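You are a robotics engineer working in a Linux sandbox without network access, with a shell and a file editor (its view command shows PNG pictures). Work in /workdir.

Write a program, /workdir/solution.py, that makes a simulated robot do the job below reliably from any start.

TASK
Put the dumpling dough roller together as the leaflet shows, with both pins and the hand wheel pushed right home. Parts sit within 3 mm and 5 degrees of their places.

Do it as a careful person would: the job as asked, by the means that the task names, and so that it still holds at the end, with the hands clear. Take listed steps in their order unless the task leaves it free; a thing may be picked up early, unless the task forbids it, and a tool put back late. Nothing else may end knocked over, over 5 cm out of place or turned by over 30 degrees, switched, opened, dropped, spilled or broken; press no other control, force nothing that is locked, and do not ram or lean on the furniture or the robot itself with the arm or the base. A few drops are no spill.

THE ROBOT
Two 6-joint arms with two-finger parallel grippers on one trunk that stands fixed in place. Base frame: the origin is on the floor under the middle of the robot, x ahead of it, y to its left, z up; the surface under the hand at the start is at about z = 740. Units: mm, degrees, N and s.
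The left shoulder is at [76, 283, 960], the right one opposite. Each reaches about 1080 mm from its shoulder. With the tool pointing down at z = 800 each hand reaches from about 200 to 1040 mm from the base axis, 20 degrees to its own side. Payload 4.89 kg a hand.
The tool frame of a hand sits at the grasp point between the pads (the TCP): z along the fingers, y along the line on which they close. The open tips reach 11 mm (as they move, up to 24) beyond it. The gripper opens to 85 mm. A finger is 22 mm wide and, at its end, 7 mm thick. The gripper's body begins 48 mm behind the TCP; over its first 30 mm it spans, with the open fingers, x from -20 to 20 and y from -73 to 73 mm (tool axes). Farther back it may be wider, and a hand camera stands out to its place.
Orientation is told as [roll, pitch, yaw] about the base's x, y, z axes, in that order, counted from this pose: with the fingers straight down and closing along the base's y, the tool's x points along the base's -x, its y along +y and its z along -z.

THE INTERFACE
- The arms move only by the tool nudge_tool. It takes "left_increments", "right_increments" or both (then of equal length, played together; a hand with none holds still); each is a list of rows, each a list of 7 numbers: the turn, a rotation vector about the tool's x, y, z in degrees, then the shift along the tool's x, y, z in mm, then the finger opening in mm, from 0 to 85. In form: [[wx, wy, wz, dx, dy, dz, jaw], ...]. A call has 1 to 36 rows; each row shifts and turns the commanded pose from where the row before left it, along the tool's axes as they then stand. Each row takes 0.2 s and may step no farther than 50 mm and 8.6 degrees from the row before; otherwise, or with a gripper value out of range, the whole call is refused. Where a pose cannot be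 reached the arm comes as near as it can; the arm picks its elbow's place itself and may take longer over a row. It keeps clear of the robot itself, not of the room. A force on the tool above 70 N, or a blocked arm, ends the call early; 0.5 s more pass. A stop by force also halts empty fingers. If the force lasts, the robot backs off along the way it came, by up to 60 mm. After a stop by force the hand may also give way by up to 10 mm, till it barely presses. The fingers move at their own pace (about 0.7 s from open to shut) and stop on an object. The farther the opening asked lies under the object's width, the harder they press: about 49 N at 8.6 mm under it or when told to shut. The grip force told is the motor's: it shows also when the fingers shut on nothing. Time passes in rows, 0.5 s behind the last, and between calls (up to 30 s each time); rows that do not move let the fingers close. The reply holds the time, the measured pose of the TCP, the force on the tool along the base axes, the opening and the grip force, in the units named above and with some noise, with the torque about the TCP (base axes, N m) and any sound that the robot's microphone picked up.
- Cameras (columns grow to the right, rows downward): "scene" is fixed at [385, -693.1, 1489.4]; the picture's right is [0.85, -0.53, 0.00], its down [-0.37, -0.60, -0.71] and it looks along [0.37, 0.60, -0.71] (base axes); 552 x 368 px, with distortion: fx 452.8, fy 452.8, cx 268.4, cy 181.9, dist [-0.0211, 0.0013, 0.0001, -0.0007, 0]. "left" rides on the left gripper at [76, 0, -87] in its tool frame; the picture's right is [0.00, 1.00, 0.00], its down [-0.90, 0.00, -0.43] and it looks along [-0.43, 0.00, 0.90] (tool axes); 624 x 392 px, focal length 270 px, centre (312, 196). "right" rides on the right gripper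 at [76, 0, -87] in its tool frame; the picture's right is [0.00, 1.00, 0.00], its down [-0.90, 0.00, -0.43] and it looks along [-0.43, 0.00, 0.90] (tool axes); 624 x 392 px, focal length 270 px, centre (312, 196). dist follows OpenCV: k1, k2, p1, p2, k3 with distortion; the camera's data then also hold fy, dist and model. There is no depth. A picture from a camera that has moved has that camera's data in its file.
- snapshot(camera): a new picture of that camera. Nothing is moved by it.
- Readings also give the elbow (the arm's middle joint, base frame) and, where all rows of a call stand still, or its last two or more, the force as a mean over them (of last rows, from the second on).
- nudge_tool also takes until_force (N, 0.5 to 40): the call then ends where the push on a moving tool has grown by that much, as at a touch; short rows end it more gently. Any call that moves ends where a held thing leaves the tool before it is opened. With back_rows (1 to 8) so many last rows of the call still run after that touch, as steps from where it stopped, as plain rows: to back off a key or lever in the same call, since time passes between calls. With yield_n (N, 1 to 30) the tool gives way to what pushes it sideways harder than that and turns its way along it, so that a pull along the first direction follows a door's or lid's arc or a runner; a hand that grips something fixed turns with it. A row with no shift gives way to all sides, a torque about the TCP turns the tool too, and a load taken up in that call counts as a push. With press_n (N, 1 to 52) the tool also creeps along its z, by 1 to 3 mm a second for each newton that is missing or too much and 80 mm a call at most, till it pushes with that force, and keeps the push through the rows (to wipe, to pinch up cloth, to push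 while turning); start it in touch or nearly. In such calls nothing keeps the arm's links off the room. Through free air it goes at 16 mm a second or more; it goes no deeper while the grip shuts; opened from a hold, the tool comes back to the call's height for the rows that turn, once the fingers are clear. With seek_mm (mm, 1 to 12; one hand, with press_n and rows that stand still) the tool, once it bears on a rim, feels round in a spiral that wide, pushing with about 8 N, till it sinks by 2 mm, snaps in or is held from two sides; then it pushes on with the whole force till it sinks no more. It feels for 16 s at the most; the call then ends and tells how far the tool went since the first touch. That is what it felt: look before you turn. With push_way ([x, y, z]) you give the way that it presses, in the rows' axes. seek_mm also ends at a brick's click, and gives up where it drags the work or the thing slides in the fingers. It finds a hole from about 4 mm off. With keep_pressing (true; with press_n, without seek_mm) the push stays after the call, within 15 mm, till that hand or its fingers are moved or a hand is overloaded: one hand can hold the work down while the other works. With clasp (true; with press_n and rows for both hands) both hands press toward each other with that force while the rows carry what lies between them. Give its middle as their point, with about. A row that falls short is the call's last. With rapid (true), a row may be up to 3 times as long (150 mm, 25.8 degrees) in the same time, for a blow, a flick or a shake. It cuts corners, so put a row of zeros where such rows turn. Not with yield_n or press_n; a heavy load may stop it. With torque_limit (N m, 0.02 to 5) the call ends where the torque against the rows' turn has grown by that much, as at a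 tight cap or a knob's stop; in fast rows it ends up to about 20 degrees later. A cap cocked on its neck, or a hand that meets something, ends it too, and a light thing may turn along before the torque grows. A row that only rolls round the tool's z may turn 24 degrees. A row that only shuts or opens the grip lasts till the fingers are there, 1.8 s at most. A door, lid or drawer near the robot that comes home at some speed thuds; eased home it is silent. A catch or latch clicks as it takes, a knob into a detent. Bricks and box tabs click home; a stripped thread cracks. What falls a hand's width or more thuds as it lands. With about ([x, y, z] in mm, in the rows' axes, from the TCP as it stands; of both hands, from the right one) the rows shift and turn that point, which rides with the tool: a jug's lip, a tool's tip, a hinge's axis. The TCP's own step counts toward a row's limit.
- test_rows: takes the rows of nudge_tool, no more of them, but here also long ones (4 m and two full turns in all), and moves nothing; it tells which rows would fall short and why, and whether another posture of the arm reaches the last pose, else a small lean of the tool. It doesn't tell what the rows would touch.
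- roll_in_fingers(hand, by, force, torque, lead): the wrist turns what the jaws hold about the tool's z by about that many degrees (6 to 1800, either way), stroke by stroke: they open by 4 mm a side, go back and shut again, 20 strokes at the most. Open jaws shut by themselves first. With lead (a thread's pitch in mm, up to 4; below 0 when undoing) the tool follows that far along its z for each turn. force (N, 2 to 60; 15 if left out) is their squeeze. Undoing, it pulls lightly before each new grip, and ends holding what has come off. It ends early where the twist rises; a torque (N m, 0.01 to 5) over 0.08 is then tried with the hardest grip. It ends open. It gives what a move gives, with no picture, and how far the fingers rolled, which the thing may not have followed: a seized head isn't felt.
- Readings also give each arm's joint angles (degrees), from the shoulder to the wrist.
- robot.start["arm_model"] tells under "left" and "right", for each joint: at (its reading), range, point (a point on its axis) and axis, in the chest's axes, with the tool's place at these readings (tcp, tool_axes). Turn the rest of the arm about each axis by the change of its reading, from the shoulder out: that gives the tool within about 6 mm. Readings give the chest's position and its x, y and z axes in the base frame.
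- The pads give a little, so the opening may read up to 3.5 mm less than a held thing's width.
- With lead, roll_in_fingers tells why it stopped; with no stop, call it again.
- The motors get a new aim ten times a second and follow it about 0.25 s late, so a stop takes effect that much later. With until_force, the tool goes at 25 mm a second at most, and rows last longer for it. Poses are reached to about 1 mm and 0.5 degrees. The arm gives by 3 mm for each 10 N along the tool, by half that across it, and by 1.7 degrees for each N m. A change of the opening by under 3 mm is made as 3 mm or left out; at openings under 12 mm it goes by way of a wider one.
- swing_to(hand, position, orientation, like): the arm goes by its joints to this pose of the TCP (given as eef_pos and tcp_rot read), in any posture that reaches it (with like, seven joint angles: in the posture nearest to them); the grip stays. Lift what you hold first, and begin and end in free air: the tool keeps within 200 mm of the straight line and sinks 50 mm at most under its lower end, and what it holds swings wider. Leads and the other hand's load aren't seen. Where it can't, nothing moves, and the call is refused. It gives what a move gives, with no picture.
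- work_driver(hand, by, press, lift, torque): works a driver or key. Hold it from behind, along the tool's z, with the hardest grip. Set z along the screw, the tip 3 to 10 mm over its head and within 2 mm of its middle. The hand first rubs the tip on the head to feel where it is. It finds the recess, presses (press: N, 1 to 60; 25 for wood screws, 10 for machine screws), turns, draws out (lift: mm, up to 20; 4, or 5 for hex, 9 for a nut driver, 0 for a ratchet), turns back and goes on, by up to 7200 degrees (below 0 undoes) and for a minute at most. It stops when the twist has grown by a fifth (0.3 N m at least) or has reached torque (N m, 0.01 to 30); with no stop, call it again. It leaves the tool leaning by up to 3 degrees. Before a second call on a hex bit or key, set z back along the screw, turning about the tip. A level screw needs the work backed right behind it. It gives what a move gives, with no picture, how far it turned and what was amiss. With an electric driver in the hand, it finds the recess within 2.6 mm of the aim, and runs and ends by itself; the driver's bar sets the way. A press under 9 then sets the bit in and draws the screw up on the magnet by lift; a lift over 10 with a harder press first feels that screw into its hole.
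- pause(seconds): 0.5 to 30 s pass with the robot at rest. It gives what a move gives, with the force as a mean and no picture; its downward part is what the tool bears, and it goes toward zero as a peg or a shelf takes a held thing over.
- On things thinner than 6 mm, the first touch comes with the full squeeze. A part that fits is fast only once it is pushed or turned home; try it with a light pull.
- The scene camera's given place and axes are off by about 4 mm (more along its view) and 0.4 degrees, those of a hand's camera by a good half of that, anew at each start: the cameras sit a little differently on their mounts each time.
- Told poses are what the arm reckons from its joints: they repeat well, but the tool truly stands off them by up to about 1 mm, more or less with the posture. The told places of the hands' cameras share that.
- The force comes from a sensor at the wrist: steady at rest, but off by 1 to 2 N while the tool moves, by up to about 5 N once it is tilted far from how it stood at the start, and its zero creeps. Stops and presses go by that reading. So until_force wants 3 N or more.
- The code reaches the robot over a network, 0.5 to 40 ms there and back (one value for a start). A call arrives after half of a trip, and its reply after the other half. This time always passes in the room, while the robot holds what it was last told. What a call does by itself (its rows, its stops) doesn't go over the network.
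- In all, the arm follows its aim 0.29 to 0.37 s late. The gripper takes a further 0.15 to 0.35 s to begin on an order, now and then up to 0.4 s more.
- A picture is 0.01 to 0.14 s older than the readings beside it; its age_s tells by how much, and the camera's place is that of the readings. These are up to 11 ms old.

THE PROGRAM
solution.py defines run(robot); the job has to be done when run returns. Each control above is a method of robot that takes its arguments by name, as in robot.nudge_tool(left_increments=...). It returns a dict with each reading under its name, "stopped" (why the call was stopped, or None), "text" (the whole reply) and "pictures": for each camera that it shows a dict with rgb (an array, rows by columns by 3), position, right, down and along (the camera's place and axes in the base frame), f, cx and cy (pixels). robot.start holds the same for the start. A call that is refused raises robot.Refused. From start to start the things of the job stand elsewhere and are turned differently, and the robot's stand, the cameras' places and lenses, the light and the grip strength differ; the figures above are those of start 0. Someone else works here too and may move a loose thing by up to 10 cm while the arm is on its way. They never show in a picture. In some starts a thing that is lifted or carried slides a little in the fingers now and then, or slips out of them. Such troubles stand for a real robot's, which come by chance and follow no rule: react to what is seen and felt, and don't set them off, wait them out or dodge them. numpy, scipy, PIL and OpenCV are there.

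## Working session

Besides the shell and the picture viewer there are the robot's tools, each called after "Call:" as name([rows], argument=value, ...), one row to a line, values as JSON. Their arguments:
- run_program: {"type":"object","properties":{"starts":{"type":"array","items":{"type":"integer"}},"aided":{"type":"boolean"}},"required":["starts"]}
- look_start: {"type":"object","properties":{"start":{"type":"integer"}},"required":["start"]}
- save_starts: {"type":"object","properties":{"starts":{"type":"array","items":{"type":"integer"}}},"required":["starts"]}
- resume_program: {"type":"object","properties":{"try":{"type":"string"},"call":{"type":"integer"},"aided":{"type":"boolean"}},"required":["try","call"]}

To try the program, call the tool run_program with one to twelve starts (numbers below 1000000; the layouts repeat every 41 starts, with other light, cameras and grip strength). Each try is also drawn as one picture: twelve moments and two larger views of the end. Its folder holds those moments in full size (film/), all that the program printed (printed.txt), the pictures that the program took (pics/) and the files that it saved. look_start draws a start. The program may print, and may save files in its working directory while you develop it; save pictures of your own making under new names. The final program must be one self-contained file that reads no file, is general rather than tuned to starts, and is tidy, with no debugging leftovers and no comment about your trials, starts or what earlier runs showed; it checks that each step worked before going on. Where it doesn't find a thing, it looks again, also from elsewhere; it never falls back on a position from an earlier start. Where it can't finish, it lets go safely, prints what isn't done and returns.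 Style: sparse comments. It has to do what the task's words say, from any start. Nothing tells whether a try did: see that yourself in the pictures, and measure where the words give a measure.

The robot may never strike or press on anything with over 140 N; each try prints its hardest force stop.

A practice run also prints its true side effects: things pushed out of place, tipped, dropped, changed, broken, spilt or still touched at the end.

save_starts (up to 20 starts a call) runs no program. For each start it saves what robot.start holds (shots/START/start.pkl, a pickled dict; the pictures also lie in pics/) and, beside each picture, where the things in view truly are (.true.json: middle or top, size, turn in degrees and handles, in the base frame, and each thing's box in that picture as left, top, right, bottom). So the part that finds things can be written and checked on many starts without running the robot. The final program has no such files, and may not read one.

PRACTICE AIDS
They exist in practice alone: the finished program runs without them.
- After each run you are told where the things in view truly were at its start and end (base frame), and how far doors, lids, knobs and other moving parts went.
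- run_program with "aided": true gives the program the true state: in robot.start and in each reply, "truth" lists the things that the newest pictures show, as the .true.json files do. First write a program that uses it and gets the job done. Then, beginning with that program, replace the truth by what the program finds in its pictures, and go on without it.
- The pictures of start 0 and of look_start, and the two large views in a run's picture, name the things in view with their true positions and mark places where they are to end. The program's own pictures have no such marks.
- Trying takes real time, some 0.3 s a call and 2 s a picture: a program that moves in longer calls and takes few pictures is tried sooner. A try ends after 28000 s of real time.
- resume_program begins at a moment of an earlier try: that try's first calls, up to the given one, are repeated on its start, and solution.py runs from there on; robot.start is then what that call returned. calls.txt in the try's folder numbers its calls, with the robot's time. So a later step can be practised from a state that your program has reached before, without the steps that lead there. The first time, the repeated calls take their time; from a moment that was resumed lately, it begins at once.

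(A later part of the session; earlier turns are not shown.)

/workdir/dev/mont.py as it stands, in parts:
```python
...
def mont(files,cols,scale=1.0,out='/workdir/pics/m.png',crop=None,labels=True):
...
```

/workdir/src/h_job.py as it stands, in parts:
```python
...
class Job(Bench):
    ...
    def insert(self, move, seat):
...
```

Call:
run_program(starts=[4759,5628,598,4421,7557,435,3971,5863,7083,8087])

```text
start 4759: the program ran to its end; ended at 988 s after 501 calls; force stops 0; side effects: none; picture: runs/037_start4759/film.png
truly, at the start (base frame, mm): dough roller frame middle [750.0, -53.0, 813.0], turned -67.0 degrees; low bearing block middle [577.0, 315.0, 755.0], turned -90.0 degrees; tall bearing block middle [577.0, 240.0, 769.0], turned -90.0 degrees; drilled bearing block middle [577.0, 165.0, 762.0], turned -90.0 degrees; locking pin middle [594.0, -392.0, 767.0], turned -94.0 degrees; low bearing block middle [657.0, 286.0, 755.0], turned -102.0 degrees; tall bearing block middle [674.0, 386.0, 766.0], turned 161.0 degrees; drilled bearing block middle [769.0, 102.0, 760.0], turned 129.0 degrees; locking pin middle [590.0, -450.0, 767.0], turned -94.0 degrees; square-ended roller shaft middle [730.0, 239.0, 776.0], turned -90.0 degrees; plain roller shaft middle [995.0, 210.0, 761.0], turned -114.0 degrees; red hand wheel middle [944.0, -377.0, 753.0], turned -175.0 degrees; flour tray middle [529.0, -319.0, 758.0], turned 16.0 degrees; yellow guard plate middle [698.0, -295.0, 806.0], turned -94.0 degrees; green outlet plate middle [788.0, -302.0, 806.0], turned -94.0 degrees; grey parts board middle [694.0, -360.0, 763.0], turned -94.0 degrees
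truly, at the end (base frame, mm): dough roller frame middle [742.0, -53.0, 813.0], turned -102.0 degrees; tall bearing block middle [754.0, 2.0, 834.0], turned -102.0 degrees; drilled bearing block middle [754.0, 1.0, 871.0], turned -102.0 degrees; locking pin middle [721.0, -106.0, 874.0], turned -102.0 degrees; low bearing block middle [730.0, -108.0, 804.0], turned -102.0 degrees; tall bearing block middle [730.0, -108.0, 834.0], turned 78.0 degrees; drilled bearing block middle [731.0, -108.0, 871.0], turned -102.0 degrees; locking pin middle [744.0, 3.0, 874.0], turned -102.0 degrees; square-ended roller shaft middle [740.0, -61.0, 812.0], turned -102.0 degrees; plain roller shaft middle [743.0, -49.0, 856.0], turned -102.0 degrees; red hand wheel middle [720.0, -155.0, 811.0], turned -102.0 degrees; flour tray middle [743.0, -54.0, 760.0], turned 78.0 degrees; yellow guard plate middle [713.0, -47.0, 849.0], turned -102.0 degrees; green outlet plate middle [772.0, -60.0, 849.0], turned -102.0 degrees; grey parts board middle [694.0, -360.0, 763.0], turned -94.0 degrees
The dough roller is assembled.

start 5628: the program ran to its end; ended at 990 s after 467 calls; force stops 0; side effects: none; picture: runs/037_start5628/film.png
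truly, at the start (base frame, mm): dough roller frame middle [854.0, -97.0, 813.0], turned -19.0 degrees; low bearing block middle [677.0, 265.0, 755.0], turned -90.0 degrees; tall bearing block middle [677.0, 190.0, 769.0], turned -90.0 degrees; drilled bearing block middle [677.0, 115.0, 762.0], turned -90.0 degrees; locking pin middle [698.0, -430.0, 767.0], turned -90.0 degrees; low bearing block middle [782.0, 240.0, 755.0], turned -82.0 degrees; tall bearing block middle [802.0, 176.0, 769.0], turned 36.0 degrees; drilled bearing block middle [752.0, 115.0, 762.0], turned -90.0 degrees; locking pin middle [662.0, -574.0, 749.0], turned -108.0 degrees; square-ended roller shaft middle [925.0, 291.0, 768.0], turned 162.0 degrees; plain roller shaft middle [971.0, 179.0, 765.0], turned -5.0 degrees; red hand wheel middle [880.0, -464.0, 806.0], turned -90.0 degrees; flour tray middle [533.0, -377.0, 752.0], turned 131.0 degrees; yellow guard plate middle [795.0, -325.0, 806.0], turned -90.0 degrees; green outlet plate middle [885.0, -325.0, 806.0], turned -90.0 degrees; grey parts board middle [795.0, -390.0, 763.0], turned -90.0 degrees
truly, at the end (base frame, mm): dough roller frame middle [783.0, -63.0, 813.0], turned -39.0 degrees; tall bearing block middle [827.0, -99.0, 834.0], turned -39.0 degrees; drilled bearing block middle [827.0, -98.0, 871.0], turned -39.0 degrees; locking pin middle [734.0, -35.0, 874.0], turned -39.0 degrees; low bearing block middle [827.0, -99.0, 804.0], turned -39.0 degrees; tall bearing block middle [740.0, -28.0, 834.0], turned 141.0 degrees; locking pin middle [820.0, -105.0, 874.0], turned -39.0 degrees; square-ended roller shaft middle [789.0, -68.0, 812.0], turned -39.0 degrees; plain roller shaft middle [780.0, -60.0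, 856.0], turned -39.0 degrees; red hand wheel middle [864.0, -128.0, 811.0], turned -39.0 degrees; flour tray middle [784.0, -62.0, 760.0], turned -39.0 degrees; yellow guard plate middle [765.0, -87.0, 849.0], turned 141.0 degrees; green outlet plate middle [803.0, -39.0, 849.0], turned -39.0 degrees
The dough roller is assembled.

start 598: the program ran to its end; ended at 1088 s after 594 calls; force stops 0; side effects: none; picture: runs/037_start598/film.png
truly, at the start (base frame, mm): dough roller frame middle [671.0, 68.0, 813.0], turned 10.0 degrees; low bearing block middle [527.0, 465.0, 755.0], turned -90.0 degrees; tall bearing block middle [527.0, 390.0, 769.0], turned -90.0 degrees; drilled bearing block middle [527.0, 315.0, 762.0], turned -90.0 degrees; locking pin middle [415.0, -211.0, 749.0], turned 46.0 degrees; low bearing block middle [709.0, 523.0, 753.0], turned 170.0 degrees; tall bearing block middle [595.0, 535.0, 766.0], turned 24.0 degrees; drilled bearing block middle [753.0, 202.0, 755.0], turned -107.0 degrees; locking pin middle [548.0, -288.0, 767.0], turned -90.0 degrees; square-ended roller shaft middle [680.0, 389.0, 776.0], turned -90.0 degrees; plain roller shaft middle [760.0, 404.0, 776.0], turned -90.0 degrees; red hand wheel middle [730.0, -264.0, 806.0], turned -90.0 degrees; flour tray middle [533.0, -139.0, 759.0], turned -87.0 degrees; yellow guard plate middle [645.0, -125.0, 806.0], turned -90.0 degrees; green outlet plate middle [735.0, -125.0, 806.0], turned -90.0 degrees; grey parts board middle [645.0, 390.0, 758.0], turned -90.0 degrees
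truly, at the end (base frame, mm): dough roller frame middle [682.0, 62.0, 813.0], turned 72.0 degrees; drilled bearing block middle [700.0, 115.0, 871.0], turned -108.0 degrees; locking pin middle [710.0, 112.0, 874.0], turned 73.0 degrees; square-ended roller shaft middle [686.0, 71.0, 812.0], turned 72.0 degrees; red hand wheel middle [716.0, 162.0, 811.0], turned 72.0 degrees; grey parts board middle [645.0, 390.0, 758.0], turned -90.0 degrees
The dough roller is assembled.

start 4421: the program ran to its end; ended at 741 s after 345 calls; force stops 0; side effects: none; picture: runs/037_start4421/film.png
truly, at the start (base frame, mm): dough roller frame middle [645.0, -100.0, 813.0], turned -90.0 degrees; low bearing block middle [527.0, 265.0, 755.0], turned -90.0 degrees; tall bearing block middle [527.0, 190.0, 769.0], turned -90.0 degrees; drilled bearing block middle [527.0, 115.0, 762.0], turned -90.0 degrees; locking pin middle [548.0, -430.0, 767.0], turned -90.0 degrees; low bearing block middle [680.0, 336.0, 748.0], turned 91.0 degrees; tall bearing block middle [619.0, 252.0, 769.0], turned -164.0 degrees; drilled bearing block middle [749.0, 12.0, 755.0], turned 122.0 degrees; locking pin middle [531.0, -549.0, 753.0], turned -162.0 degrees; square-ended roller shaft middle [680.0, 189.0, 776.0], turned -90.0 degrees; plain roller shaft middle [760.0, 204.0, 776.0], turned -90.0 degrees; red hand wheel middle [726.0, -439.0, 806.0], turned -99.0 degrees; flour tray middle [383.0, -320.0, 752.0], turned -52.0 degrees; yellow guard plate middle [645.0, -325.0, 806.0], turned -90.0 degrees; green outlet plate middle [735.0, -325.0, 806.0], turned -90.0 degrees; grey parts board middle [645.0, 190.0, 758.0], turned -90.0 degrees
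truly, at the end (base frame, mm): dough roller frame middle [645.0, -100.0, 813.0], turned -90.0 degrees; tall bearing block middle [645.0, -157.0, 834.0], turned 90.0 degrees; drilled bearing block middle [646.0, -44.0, 871.0], turned 90.0 degrees; locking pin middle [635.0, -44.0, 874.0], turned -90.0 degrees; tall bearing block middle [645.0, -45.0, 834.0], turned -90.0 degrees; drilled bearing block middle [645.0, -156.0, 871.0], turned 90.0 degrees; locking pin middle [635.0, -155.0, 874.0], turned -90.0 degrees; square-ended roller shaft middle [645.0, -110.0, 812.0], turned -90.0 degrees; plain roller shaft middle [645.0, -94.0, 856.0], turned -90.0 degrees; red hand wheel middle [645.0, -206.0, 811.0], turned -90.0 degrees; flour tray middle [645.0, -100.0, 760.0], turned 90.0 degrees; yellow guard plate middle [614.0, -99.0, 849.0], turned 90.0 degrees; green outlet plate middle [675.0, -100.0, 849.0], turned 90.0 degrees; grey parts board middle [645.0, -390.0, 763.0], turned -90.0 degrees
The dough roller is assembled.

start 7557: the program ran to its end; ended at 1705 s after 827 calls; force stops 0; side effects: none; picture: runs/037_start7557/film.png
truly, at the start (base frame, mm): dough roller frame middle [896.0, -83.0, 813.0], turned 116.0 degrees; low bearing block middle [733.0, 308.0, 755.0], turned -90.0 degrees; tall bearing block middle [733.0, 233.0, 769.0], turned -90.0 degrees; drilled bearing block middle [685.0, 157.0, 760.0], turned -61.0 degrees; locking pin middle [749.0, -380.0, 767.0], turned -90.0 degrees; low bearing block middle [804.0, 283.0, 755.0], turned -178.0 degrees; tall bearing block middle [860.0, 194.0, 769.0], turned -3.0 degrees; drilled bearing block middle [895.0, 93.0, 759.0], turned -159.0 degrees; locking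 pin middle [749.0, -438.0, 767.0], turned -90.0 degrees; square-ended roller shaft middle [938.0, 465.0, 761.0], turned -4.0 degrees; plain roller shaft middle [966.0, 217.0, 768.0], turned -174.0 degrees; red hand wheel middle [986.0, -407.0, 806.0], turned 67.0 degrees; flour tray middle [678.0, -288.0, 758.0], turned 14.0 degrees; yellow guard plate middle [845.0, -275.0, 806.0], turned -90.0 degrees; green outlet plate middle [935.0, -275.0, 806.0], turned -90.0 degrees; grey parts board middle [845.0, -340.0, 763.0], turned -90.0 degrees
truly, at the end (base frame, mm): dough roller frame middle [784.0, -26.0, 813.0], turned 143.0 degrees; tall bearing block middle [829.0, -60.0, 834.0], turned -37.0 degrees; drilled bearing block middle [829.0, -59.0, 871.0], turned 143.0 degrees; locking pin middle [834.0, -52.0, 874.0], turned 143.0 degrees; low bearing block middle [740.0, 7.0, 804.0], turned 143.0 degrees; tall bearing block middle [739.0, 8.0, 834.0], turned 143.0 degrees; drilled bearing block middle [740.0, 8.0, 871.0], turned 143.0 degrees; locking pin middle [745.0, 16.0, 874.0], turned 143.0 degrees; square-ended roller shaft middle [777.0, -20.0, 812.0], turned 143.0 degrees; plain roller shaft middle [790.0, -30.0, 856.0], turned 143.0 degrees; red hand wheel middle [700.0, 38.0, 811.0], turned 142.0 degrees; flour tray middle [784.0, -27.0, 760.0], turned -37.0 degrees; yellow guard plate middle [803.0, -2.0, 849.0], turned -37.0 degrees; green outlet plate middle [766.0, -51.0, 849.0], turned -37.0 degrees
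The dough roller is assembled.

start 435: the program ran to its end; ended at 722 s after 330 calls; force stops 0; side effects: none; picture: runs/037_start435/film.png
truly, at the start (base frame, mm): dough roller frame middle [749.0, -43.0, 813.0], turned -57.0 degrees; low bearing block middle [577.0, 365.0, 755.0], turned -90.0 degrees; tall bearing block middle [577.0, 290.0, 769.0], turned -90.0 degrees; drilled bearing block middle [577.0, 215.0, 762.0], turned -90.0 degrees; locking pin middle [517.0, -390.0, 753.0], turned 164.0 degrees; low bearing block middle [652.0, 365.0, 755.0], turned -90.0 degrees; tall bearing block middle [755.0, 423.0, 766.0], turned -10.0 degrees; drilled bearing block middle [823.0, 101.0, 755.0], turned -139.0 degrees; locking pin middle [598.0, -429.0, 767.0], turned -90.0 degrees; square-ended roller shaft middle [730.0, 289.0, 776.0], turned -90.0 degrees; plain roller shaft middle [844.0, 326.0, 768.0], turned -123.0 degrees; red hand wheel middle [780.0, -408.0, 806.0], turned -91.0 degrees; flour tray middle [534.0, -273.0, 758.0], turned 0.0 degrees; yellow guard plate middle [698.0, -267.0, 806.0], turned -91.0 degrees; green outlet plate middle [788.0, -269.0, 806.0], turned -91.0 degrees; grey parts board middle [697.0, -332.0, 763.0], turned -91.0 degrees
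truly, at the end (base frame, mm): dough roller frame middle [749.0, -43.0, 813.0], turned -57.0 degrees; drilled bearing block middle [718.0, 4.0, 871.0], turned -57.0 degrees; locking pin middle [771.0, -94.0, 874.0], turned -146.0 degrees; low bearing block middle [780.0, -89.0, 804.0], turned 123.0 degrees; tall bearing block middle [780.0, -90.0, 834.0], turned -56.0 degrees; drilled bearing block middle [780.0, -89.0, 871.0], turned -57.0 degrees; locking pin middle [710.0, -1.0, 874.0], turned -57.0 degrees; square-ended roller shaft middle [753.0, -49.0, 812.0], turned -57.0 degrees; plain roller shaft middle [745.0, -37.0, 856.0], turned -56.0 degrees; red hand wheel middle [806.0, -129.0, 811.0], turned -57.0 degrees; flour tray middle [749.0, -43.0, 760.0], turned -56.0 degrees; yellow guard plate middle [724.0, -59.0, 849.0], turned -56.0 degrees; green outlet plate middle [774.0, -26.0, 849.0], turned 124.0 degrees; grey parts board middle [697.0, -333.0, 763.0], turned -91.0 degrees
The dough roller is assembled.

start 3971: the program ran to its end; ended at 810 s after 388 calls; force stops 0; side effects: none; picture: runs/037_start3971/film.png
truly, at the start (base frame, mm): dough roller frame middle [854.0, -174.0, 813.0], turned -95.0 degrees; low bearing block middle [727.0, 215.0, 755.0], turned -90.0 degrees; tall bearing block middle [727.0, 140.0, 769.0], turned -90.0 degrees; drilled bearing block middle [727.0, 65.0, 762.0], turned -90.0 degrees; locking pin middle [731.0, -497.0, 767.0], turned -89.0 degrees; low bearing block middle [806.0, 288.0, 748.0], turned -59.0 degrees; tall bearing block middle [900.0, 304.0, 753.0], turned -130.0 degrees; drilled bearing block middle [833.0, -3.0, 758.0], turned 70.0 degrees; locking pin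 middle [732.0, -555.0, 767.0], turned -89.0 degrees; square-ended roller shaft middle [880.0, 139.0, 776.0], turned -90.0 degrees; plain roller shaft middle [1010.0, 159.0, 767.0], turned -131.0 degrees; red hand wheel middle [913.0, -528.0, 806.0], turned -89.0 degrees; flour tray middle [716.0, -393.0, 759.0], turned -89.0 degrees; yellow guard plate middle [826.0, -391.0, 806.0], turned -89.0 degrees; green outlet plate middle [915.0, -389.0, 806.0], turned -89.0 degrees; grey parts board middle [827.0, -456.0, 763.0], turned -89.0 degrees
truly, at the end (base frame, mm): dough roller frame middle [854.0, -174.0, 813.0], turned -95.0 degrees; tall bearing block middle [859.0, -118.0, 834.0], turned 85.0 degrees; drilled bearing block middle [859.0, -118.0, 871.0], turned 85.0 degrees; locking pin middle [849.0, -118.0, 874.0], turned -95.0 degrees; low bearing block middle [849.0, -230.0, 804.0], turned -95.0 degrees; tall bearing block middle [849.0, -230.0, 834.0], turned 85.0 degrees; drilled bearing block middle [849.0, -230.0, 871.0], turned -95.0 degrees; locking pin middle [839.0, -230.0, 874.0], turned -95.0 degrees; square-ended roller shaft middle [853.0, -181.0, 812.0], turned -95.0 degrees; plain roller shaft middle [854.0, -169.0, 856.0], turned -95.0 degrees; red hand wheel middle [844.0, -277.0, 811.0], turned -95.0 degrees; flour tray middle [854.0, -174.0, 760.0], turned -95.0 degrees; yellow guard plate middle [823.0, -171.0, 849.0], turned 85.0 degrees; green outlet plate middle [883.0, -177.0, 849.0], turned -95.0 degrees
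The dough roller is assembled.

start 5863: the program ran to its end; ended at 723 s after 365 calls; force stops 0; side effects: none; picture: runs/037_start5863/film.png
truly, at the start (base frame, mm): dough roller frame middle [745.0, 51.0, 813.0], turned -112.0 degrees; low bearing block middle [577.0, 415.0, 755.0], turned -90.0 degrees; tall bearing block middle [577.0, 340.0, 769.0], turned -90.0 degrees; drilled bearing block middle [577.0, 265.0, 762.0], turned -90.0 degrees; locking pin middle [593.0, -293.0, 767.0], turned -93.0 degrees; low bearing block middle [708.0, 469.0, 754.0], turned 40.0 degrees; tall bearing block middle [788.0, 313.0, 769.0], turned 35.0 degrees; drilled bearing block middle [804.0, 243.0, 762.0], turned 69.0 degrees; locking pin middle [590.0, -351.0, 767.0], turned -93.0 degrees; square-ended roller shaft middle [730.0, 339.0, 776.0], turned -90.0 degrees; plain roller shaft middle [857.0, 441.0, 767.0], turned 153.0 degrees; red hand wheel middle [938.0, -235.0, 753.0], turned 161.0 degrees; flour tray middle [559.0, -221.0, 759.0], turned -7.0 degrees; yellow guard plate middle [696.0, -193.0, 806.0], turned -93.0 degrees; green outlet plate middle [785.0, -198.0, 806.0], turned -93.0 degrees; grey parts board middle [695.0, 340.0, 758.0], turned -90.0 degrees
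truly, at the end (base frame, mm): dough roller frame middle [745.0, 51.0, 813.0], turned -112.0 degrees; drilled bearing block middle [724.0, -1.0, 871.0], turned -112.0 degrees; locking pin middle [757.0, 107.0, 874.0], turned -112.0 degrees; tall bearing block middle [766.0, 103.0, 834.0], turned 68.0 degrees; drilled bearing block middle [766.0, 103.0, 871.0], turned 68.0 degrees; locking pin middle [715.0, 3.0, 874.0], turned -112.0 degrees; square-ended roller shaft middle [742.0, 44.0, 812.0], turned -112.0 degrees; plain roller shaft middle [747.0, 56.0, 856.0], turned -112.0 degrees; red hand wheel middle [706.0, -45.0, 811.0], turned -112.0 degrees; flour tray middle [745.0, 51.0, 760.0], turned -111.0 degrees; yellow guard plate middle [717.0, 63.0, 849.0], turned -112.0 degrees; green outlet plate middle [772.0, 40.0, 849.0], turned -112.0 degrees; grey parts board middle [695.0, 340.0, 758.0], turned -90.0 degrees
The dough roller is assembled.

start 7083: the program ran to its end; ended at 882 s after 420 calls; force stops 0; side effects: none; picture: runs/037_start7083/film.png
truly, at the start (base frame, mm): dough roller frame middle [731.0, -140.0, 813.0], turned 91.0 degrees; low bearing block middle [577.0, 265.0, 755.0], turned -90.0 degrees; tall bearing block middle [577.0, 190.0, 769.0], turned -90.0 degrees; drilled bearing block middle [577.0, 115.0, 762.0], turned -90.0 degrees; locking pin middle [598.0, -430.0, 767.0], turned -90.0 degrees; low bearing block middle [672.0, 203.0, 755.0], turned 22.0 degrees; tall bearing block middle [692.0, 323.0, 767.0], turned 131.0 degrees; drilled bearing block middle [809.0, 102.0, 762.0], turned -92.0 degrees; locking pin middle [557.0, -620.0, 749.0], turned -106.0 degrees; square-ended roller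 shaft middle [730.0, 189.0, 776.0], turned -90.0 degrees; plain roller shaft middle [869.0, 173.0, 766.0], turned 4.0 degrees; red hand wheel middle [858.0, -402.0, 806.0], turned 18.0 degrees; flour tray middle [619.0, -350.0, 759.0], turned 108.0 degrees; yellow guard plate middle [695.0, -325.0, 806.0], turned -90.0 degrees; green outlet plate middle [785.0, -325.0, 806.0], turned -90.0 degrees; grey parts board middle [695.0, -390.0, 763.0], turned -90.0 degrees
truly, at the end (base frame, mm): dough roller frame middle [731.0, -140.0, 813.0], turned 91.0 degrees; tall bearing block middle [732.0, -197.0, 834.0], turned 91.0 degrees; drilled bearing block middle [731.0, -196.0, 871.0], turned 91.0 degrees; locking pin middle [740.0, -84.0, 874.0], turned 90.0 degrees; low bearing block middle [731.0, -85.0, 804.0], turned -89.0 degrees; tall bearing block middle [731.0, -85.0, 834.0], turned -89.0 degrees; drilled bearing block middle [730.0, -84.0, 871.0], turned 91.0 degrees; locking pin middle [742.0, -196.0, 874.0], turned -90.0 degrees; square-ended roller shaft middle [732.0, -133.0, 812.0], turned 91.0 degrees; plain roller shaft middle [731.0, -145.0, 856.0], turned 91.0 degrees; red hand wheel middle [730.0, -37.0, 811.0], turned 91.0 degrees; flour tray middle [731.0, -141.0, 760.0], turned -89.0 degrees; yellow guard plate middle [761.0, -139.0, 849.0], turned -89.0 degrees; green outlet plate middle [702.0, -141.0, 849.0], turned 91.0 degrees; grey parts board middle [695.0, -390.0, 763.0], turned -90.0 degrees
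The dough roller is assembled.

start 8087: the program ran to its end; ended at 1079 s after 493 calls; force stops 0; side effects: none; picture: runs/037_start8087/film.png
truly, at the start (base frame, mm): dough roller frame middle [763.0, -146.0, 813.0], turned 14.0 degrees; low bearing block middle [577.0, 265.0, 755.0], turned -90.0 degrees; tall bearing block middle [640.0, 203.0, 769.0], turned 170.0 degrees; drilled bearing block middle [577.0, 115.0, 762.0], turned -90.0 degrees; locking pin middle [504.0, -399.0, 749.0], turned -11.0 degrees; low bearing block middle [652.0, 265.0, 755.0], turned -90.0 degrees; tall bearing block middle [681.0, 338.0, 762.0], turned -176.0 degrees; drilled bearing block middle [817.0, 45.0, 755.0], turned -105.0 degrees; locking pin middle [562.0, -437.0, 760.0], turned 6.0 degrees; square-ended roller shaft middle [730.0, 189.0, 776.0], turned -90.0 degrees; plain roller shaft middle [847.0, 244.0, 768.0], turned 90.0 degrees; red hand wheel middle [780.0, -464.0, 806.0], turned -90.0 degrees; flour tray middle [634.0, -321.0, 759.0], turned 177.0 degrees; yellow guard plate middle [695.0, -325.0, 806.0], turned -90.0 degrees; green outlet plate middle [785.0, -325.0, 806.0], turned -90.0 degrees; grey parts board middle [695.0, -390.0, 763.0], turned -90.0 degrees
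truly, at the end (base frame, mm): dough roller frame middle [747.0, -127.0, 813.0], turned 73.0 degrees; tall bearing block middle [731.0, -181.0, 834.0], turned -107.0 degrees; drilled bearing block middle [730.0, -180.0, 871.0], turned 73.0 degrees; locking pin middle [740.0, -183.0, 874.0], turned 73.0 degrees; low bearing block middle [764.0, -73.0, 804.0], turned -107.0 degrees; tall bearing block middle [765.0, -73.0, 834.0], turned -107.0 degrees; drilled bearing block middle [764.0, -73.0, 871.0], turned -107.0 degrees; locking pin middle [773.0, -77.0, 874.0], turned 73.0 degrees; square-ended roller shaft middle [750.0, -119.0, 812.0], turned 73.0 degrees; plain roller shaft middle [745.0, -133.0, 856.0], turned 73.0 degrees; red hand wheel middle [778.0, -27.0, 811.0], turned 73.0 degrees; flour tray middle [748.0, -127.0, 760.0], turned -107.0 degrees; yellow guard plate middle [776.0, -135.0, 849.0], turned 73.0 degrees; green outlet plate middle [719.0, -118.0, 849.0], turned 73.0 degrees; grey parts board middle [696.0, -390.0, 763.0], turned -90.0 degrees
The dough roller is assembled.
```

```bash
cd /workdir; cmp solution.py dev/solution_037.py && echo same; cat > /tmp/chk.py <<'E'
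import numpy as np
R={4759:((742,-53,-102),[('tall',754,2,834),('drilled',754,1,871),('pin',721,-106,874),('low',730,-108,804),('tall',730,-108,834),('drilled',731,-108,871),('pin',744,3,874),('square',740,-61,812),('plain',743,-49,856),('wheel',720,-155,811),('tray',743,-54,760),('yellow',713,-47,849),('green',772,-60,849)]),
5628:((783,-63,-39),[('tall',827,-99,834),('drilled',827,-98,871),('pin',734,-35,874),('low',827,-99,804),('tall',740,-28,834),('pin',820,-105,874),('square',789,-68,812),('plain',780,-60,856),('wheel',864,-128,811),('tray',784,-62,760),('yellow',765,-87,849),('green',803,-39,849)]),
598:((682,62,72),[('drilled',700,115,871),('pin',710,112,874),('square',686,71,812),('wheel',716,162,811)]),
4421:((645,-100,-90),[('tall',645,-157,834),('drilled',646,-44,871),('pin',635,-44,874),('tall',645,-45,834),('drilled',645,-156,871),('pin',635,-155,874),('square',645,-110,812),('plain',645,-94,856),('wheel',645,-206,811),('tray',645,-100,760),('yellow',614,-99,849),('green',675,-100,849)]),
7557:((784,-26,143),[('tall',829,-60,834),('drilled',829,-59,871),('pin',834,-52,874),('low',740,7,804),('tall',739,8,834),('drilled',740,8,871),('pin',745,16,874),('square',777,-20,812),('plain',790,-30,856),('wheel',700,38,811),('tray',784,-27,760),('yellow',803,-2,849),('green',766,-51,849)]),
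435:((749,-43,-57),[('drilled',718,4,871),('pin',771,-94,874),('low',780,-89,804),('tall',780,-90,834),('drilled',780,-89,871),('pin',710,-1,874),('square',753,-49,812),('plain',745,-37,856),('wheel',806,-129,811),('tray',749,-43,760),('yellow',724,-59,849),('green',774,-26,849)]),
3971:((854,-174,-95),[('tall',859,-118,834),('drilled',859,-118,871),('pin',849,-118,874),('low',849,-230,804),('tall',849,-230,834),('drilled',849,-230,871),('pin',839,-230,874),('square',853,-181,812),('plain',854,-169,856),('wheel',844,-277,811),('tray',854,-174,760),('yellow',823,-171,849),('green',883,-177,849)]),
5863:((745,51,-112),[('drilled',724,-1,871),('pin',757,107,874),('tall',766,103,834),('drilled',766,103,871),('pin',715,3,874),('square',742,44,812),('plain',747,56,856),('wheel',706,-45,811),('tray',745,51,760),('yellow',717,63,849),('green',772,40,849)]),
7083:((731,-140,91),[('tall',732,-197,834),('drilled',731,-196,871),('pin',740,-84,874),('low',731,-85,804),('tall',731,-85,834),('drilled',730,-84,871),('pin',742,-196,874),('square',732,-133,812),('plain',731,-145,856),('wheel',730,-37,811),('tray',731,-141,760),('yellow',761,-139,849),('green',702,-141,849)]),
8087:((747,-127,73),[('tall',731,-181,834),('drilled',730,-180,871),('pin',740,-183,874),('low',764,-73,804),('tall',765,-73,834),('drilled',764,-73,871),('pin',773,-77,874),('square',750,-119,812),('plain',745,-133,856),('wheel',778,-27,811),('tray',748,-127,760),('yellow',776,-135,849),('green',719,-118,849)])}
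for s,((x,y,a),P) in R.items():
    c,n=np.cos(np.radians(a)),np.sin(np.radians(a))
    print(s,'; '.join(f"{k} {c*(u-x)+n*(v-y):.1f},{-n*(u-x)+c*(v-y):.1f},{z}" for k,u,v,z in P))
E
python3 /tmp/chk.py; ls runs/037_start598 runs/037_start598/film; for s in 4759 5628 598 4421 7557 435 3971 5863 7083 8087; do echo $s $(grep -c snapshot runs/037_start$s/calls.txt) $(cat runs/037_start$s/printed.txt); done; head -c 600 runs/037_start7557/calls.txt | head -3; grep -il "left the tool" -r runs/037_start*/*.txt
```

```text
same
4759 tall -56.3,0.3,834; drilled -55.3,0.5,871; pin 56.2,-9.5,874; low 56.3,-0.3,804; tall 56.3,-0.3,834; drilled 56.1,0.7,871; pin -55.2,-9.7,874; square 8.2,-0.3,812; plain -4.1,0.1,856; wheel 104.3,-0.3,811; tray 0.8,1.2,760; yellow 0.2,-29.6,849; green 0.6,30.8,849
5628 tall 56.8,-0.3,834; drilled 56.2,0.5,871; pin -55.7,-9.1,874; low 56.8,-0.3,804; tall -55.4,0.1,834; pin 55.2,-9.4,874; square 7.8,-0.1,812; plain -4.2,0.4,856; wheel 103.9,0.5,811; tray 0.1,1.4,760; yellow 1.1,-30.0,849; green 0.4,31.2,849
598 drilled 56.0,-0.7,871; pin 56.2,-11.2,874; square 9.8,-1.0,812; wheel 105.6,-1.4,811
4421 tall 57.0,-0.0,834; drilled -56.0,1.0,871; pin -56.0,-10.0,874; tall -55.0,0.0,834; drilled 56.0,-0.0,871; pin 55.0,-10.0,874; square 10.0,-0.0,812; plain -6.0,0.0,856; wheel 106.0,-0.0,811; tray 0.0,0.0,760; yellow -1.0,-31.0,849; green 0.0,30.0,849
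7557 tall -56.4,0.1,834; drilled -55.8,-0.7,871; pin -55.6,-9.3,874; low 55.0,0.1,804; tall 56.4,-0.1,834; drilled 55.6,-0.7,871; pin 56.4,-10.1,874; square 9.2,-0.6,812; plain -7.2,-0.4,856; wheel 105.6,-0.6,811; tray -0.6,0.8,760; yellow -0.7,-30.6,849; green -0.7,30.8,849
435 drilled -56.3,-0.4,871; pin 54.8,-9.3,874; low 55.5,0.9,804; tall 56.3,0.4,834; drilled 55.5,0.9,871; pin -56.5,-9.8,874; square 7.2,0.1,812; plain -7.2,-0.1,856; wheel 103.2,1.0,811; tray 0.0,0.0,760; yellow -0.2,-29.7,849; green -0.6,30.2,849
3971 tall -56.2,0.1,834; drilled -56.2,0.1,871; pin -55.4,-9.9,874; low 56.2,-0.1,804; tall 56.2,-0.1,834; drilled 56.2,-0.1,871; pin 57.1,-10.1,874; square 7.1,-0.4,812; plain -5.0,-0.4,856; wheel 103.5,-1.0,811; tray -0.0,0.0,760; yellow -0.3,-31.1,849; green 0.5,29.2,849
5863 drilled 56.1,0.0,871; pin -56.4,-9.9,874; tall -56.1,-0.0,834; drilled -56.1,-0.0,871; pin 55.7,-9.8,874; square 7.6,-0.2,812; plain -5.4,-0.0,856; wheel 103.6,-0.2,811; tray -0.0,0.0,760; yellow -0.6,-30.5,849; green 0.1,29.2,849
7083 tall -57.0,-0.0,834; drilled -56.0,1.0,871; pin 55.8,-10.0,874; low 55.0,-1.0,804; tall 55.0,-1.0,834; drilled 56.0,0.0,871; pin -56.2,-10.0,874; square 7.0,-1.1,812; plain -5.0,0.1,856; wheel 103.0,-0.8,811; tray -1.0,0.0,760; yellow 0.5,-30.0,849; green -0.5,29.0,849
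8087 tall -56.3,-0.5,834; drilled -55.7,0.8,871; pin -55.6,-9.7,874; low 56.6,-0.5,804; tall 56.9,-1.4,834; drilled 56.6,-0.5,871; pin 55.4,-10.2,874; square 8.5,-0.5,812; plain -6.3,0.2,856; wheel 104.7,-0.4,811; tray 0.3,-1.0,760; yellow 0.8,-30.1,849; green 0.4,29.4,849
runs/037_start598:
calls.txt
film
film.png
pics
printed.txt
solution.py

runs/037_start598/film:
00_0s.png
01_43s.png
02_96s.png
03_142s.png
04_183s.png
05_260s.png
06_329s.png
07_463s.png
08_591s.png
09_811s.png
10_949s.png
11_1088s.png
4759 113 The dough roller is assembled.
5628 115 The dough roller is assembled.
598 157 The dough roller is assembled.
4421 70 The dough roller is assembled.
7557 229 The dough roller is assembled.
435 68 The dough roller is assembled.
3971 82 The dough roller is assembled.
5863 72 The dough roller is assembled.
7083 95 The dough roller is assembled.
8087 114 The dough roller is assembled.
1 0.2 s test_rows
2 4.0 s nudge_tool
3 4.1 s test_rows
```

View /workdir/runs/037_start598/film.png

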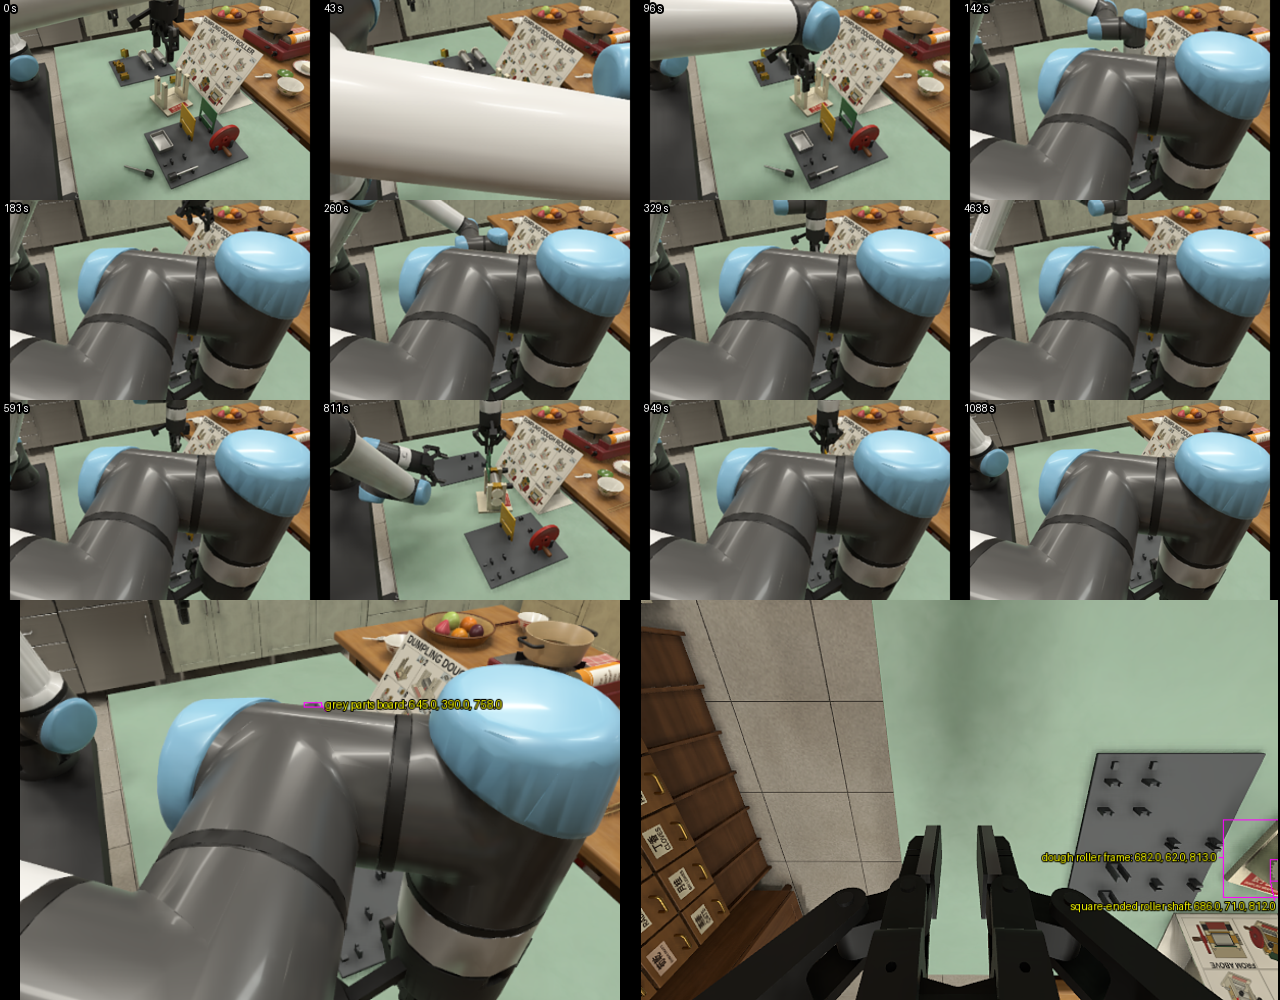

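View /workdir/runs/037_start435/film.png

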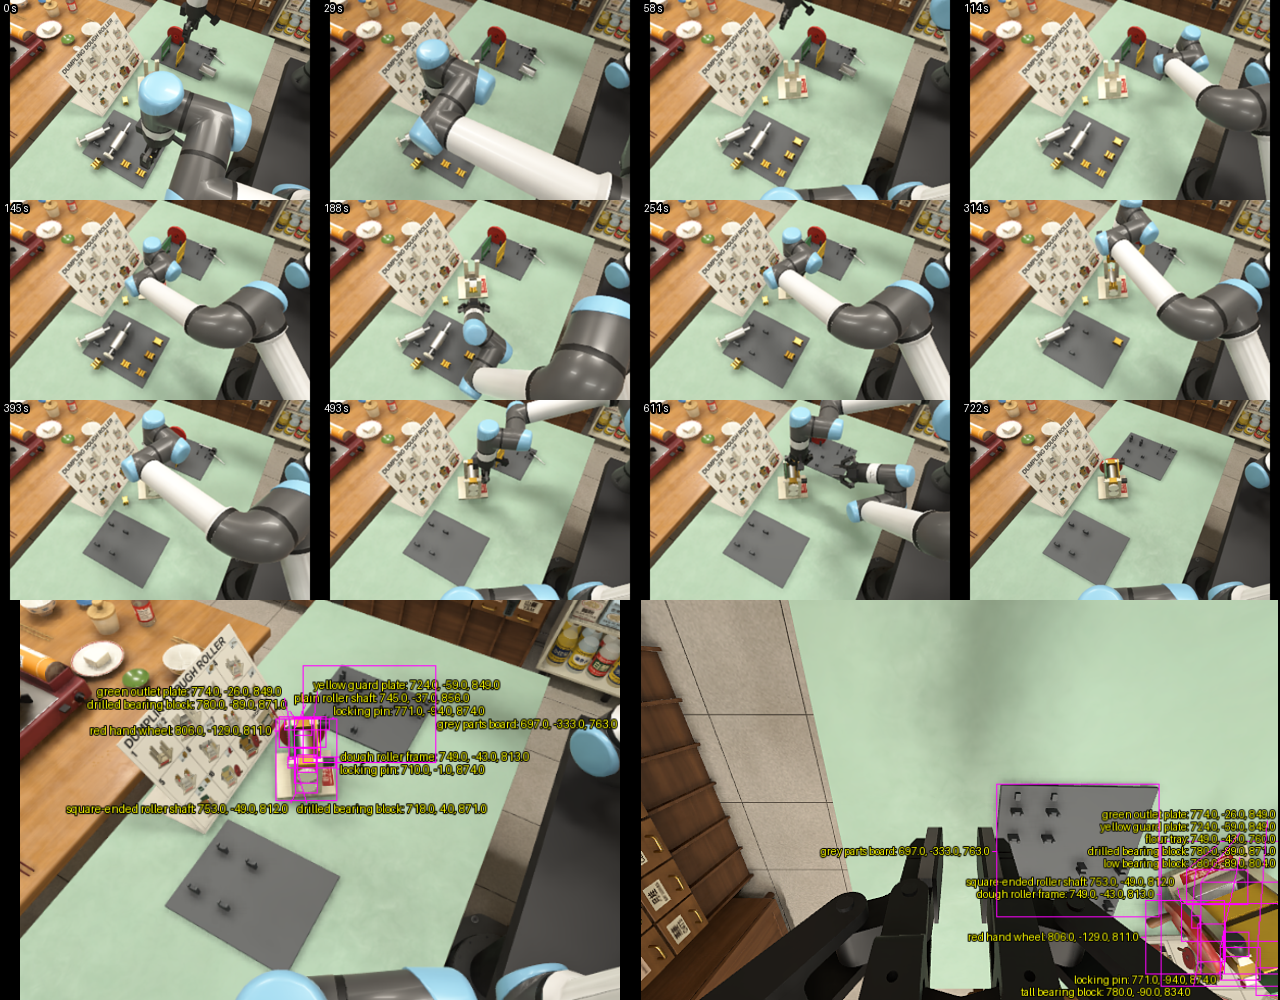

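```bash
cd /workdir; cat dev/raw.py dev/mont.py; cat > /tmp/tours.py <<'E'
import glob,sys
for s in (4759,5628,598,4421,7557,435,3971,5863,7083,8087):
    d=f'/workdir/runs/037_start{s}'
    C=[l.split() for l in open(d+'/calls.txt')]; snaps=[(int(c[0]),float(c[1])) for c in C if c[3]=='snapshot']
    P=sorted([f.split('/')[-1] for f in glob.glob(d+'/pics/*.png') if '/000_' not in f],key=lambda f:int(f.split('_')[0]))
    import json
    z=[json.load(open(f'{d}/pics/{p[:-4]}.json')) for p in P]
    high=[abs(j['position'][2]-1130)<6 for j in z]
    runs=[];k=0
    while k<len(high):
        if high[k]:
            j=k
            while j<len(high) and high[j]: j+=1
            if j-k>=3: runs.append(f"{P[k][:-4]}+{j-k}(t{snaps[k][1]:.0f})" if len(snaps)==len(P) else f"{P[k][:-4]}+{j-k}")
            k=j
        else: k+=1
    print(s,len(snaps),len(P),' '.join(runs))
E
python3 /tmp/tours.py; ls runs/037_start598/pics | grep png | sort -n | tail -14 | tr '\n' ' '
```

```text
exec(open('/workdir/dev/env.py').read())
def rawjob(run):
    d=rundir(run); st=dict(Fake(loadlog('012_start0')[0][2]).start); st['pictures']={h:dict(rgb=cv2.imread(f'{d}/pics/000_{h}.png')[...,::-1].copy()) for h in HANDS}
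    class R: start=st
    job=Job(R); job.files=[f for f in sorted(glob.glob(d+'/pics/*.png'),key=lambda f:int(f.split('/')[-1].split('_')[0])) if '/000_' not in f]
    def pic(n,width=85):
        f=job.files[n] if isinstance(n,int) else [x for x in job.files if x.split('/')[-1].startswith(n)][0]
        arm=job.arms['right' in f.split('/')[-1]]; arm.width=width
        p=Picture(dict(json.load(open(f[:-4]+'.json')),rgb=cv2.imread(f)[...,::-1].copy()),arm); p.file=f; return p
    job.pic=pic; job.tour=lambda: [pic(k) for k in range(16)]; job.survey(); return job
import sys,cv2,numpy as np
def mont(files,cols,scale=1.0,out='/workdir/pics/m.png',crop=None,labels=True):
    ims=[]
    for f in files:
        im=cv2.imread(f) if isinstance(f,str) else f
        if crop: im=im[crop[1]:crop[3],crop[0]:crop[2]]
        im=cv2.resize(im,None,fx=scale,fy=scale,interpolation=cv2.INTER_CUBIC if scale>1 else cv2.INTER_AREA)
        if labels and isinstance(f,str): cv2.putText(im,f[-28:],(3,12),0,0.4,(0,255,255),1)
        ims.append(im)
    h=max(i.shape[0] for i in ims); w=max(i.shape[1] for i in ims)
    rows=(len(ims)+cols-1)//cols
    M=np.zeros((rows*h,cols*w,3),np.uint8)
    for k,i in enumerate(ims): M[k//cols*h:k//cols*h+i.shape[0],k%cols*w:k%cols*w+i.shape[1]]=i
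    cv2.imwrite(out,M)
if __name__=='__main__':
    a=sys.argv[1:]
    crop=None
    if a[2].startswith('crop='): crop=[int(x) for x in a.pop(2)[5:].split(',')]
    mont(a[2:],int(a[0]),float(a[1]),crop=crop)
4759 113 113 006_left+16(t6) 082_left+16(t148) 401_left+16(t726)
5628 115 115 006_left+16(t7) 080_left+16(t145) 321_left+16(t625)
598 157 157 005_left+16(t6) 092_left+16(t165) 535_right+6(t866)
4421 70 70 006_left+16(t6)
7557 229 229 006_left+16(t7) 093_left+16(t166) 149_left+16(t277) 233_left+16(t440) 325_left+16(t614) 378_left+16(t715) 510_left+16(t986) 594_left+16(t1147) 726_left+16(t1396)
435 68 68 006_left+16(t7)
3971 82 82 006_left+16(t6)
5863 72 72 006_left+16(t7)
7083 95 95 006_left+16(t6) 182_left+16(t336)
8087 114 114 006_left+16(t7) 081_left+16(t144) 149_left+16(t279)
583_right.png 587_left.png 588_right.png 593_left.png 594_right.png 600_left.png 604_left.png 611_right.png 621_right.png 622_left.png 627_right.png 628_left.png 640_right.png 641_left.png 
```

```bash
cd /workdir; d=runs/037_start598/pics; python3 dev/mont.py 3 0.72 $d/593_left.png $d/594_right.png $d/611_right.png $d/621_right.png $d/622_left.png $d/627_right.png $d/628_left.png $d/640_right.png $d/641_left.png; cp pics/m.png pics/end598.png
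cat > /tmp/before.py <<'E'
import glob,sys
sys.path.insert(0,'/workdir/dev'); from mont import mont
def files(s): return sorted([f for f in glob.glob(f'/workdir/runs/037_start{s}/pics/*.png') if '/000_' not in f],key=lambda f:int(f.split('/')[-1].split('_')[0]))
def before(s,n,k=2):
    F=files(s); i=[j for j,f in enumerate(F) if int(f.split('/')[-1].split('_')[0])==n][0]; return F[i-k:i]
mont(sum([before(s,n) for s,n in ((4759,401),(5628,321),(598,535),(7083,182),(8087,149),(7557,149))],[]),4,.6,'/workdir/pics/b1.png')
mont(sum([before(7557,n) for n in (233,325,378,510,594,726)],[]),4,.6,'/workdir/pics/b2.png')
E
python3 /tmp/before.py
```

```text
(no output)
```

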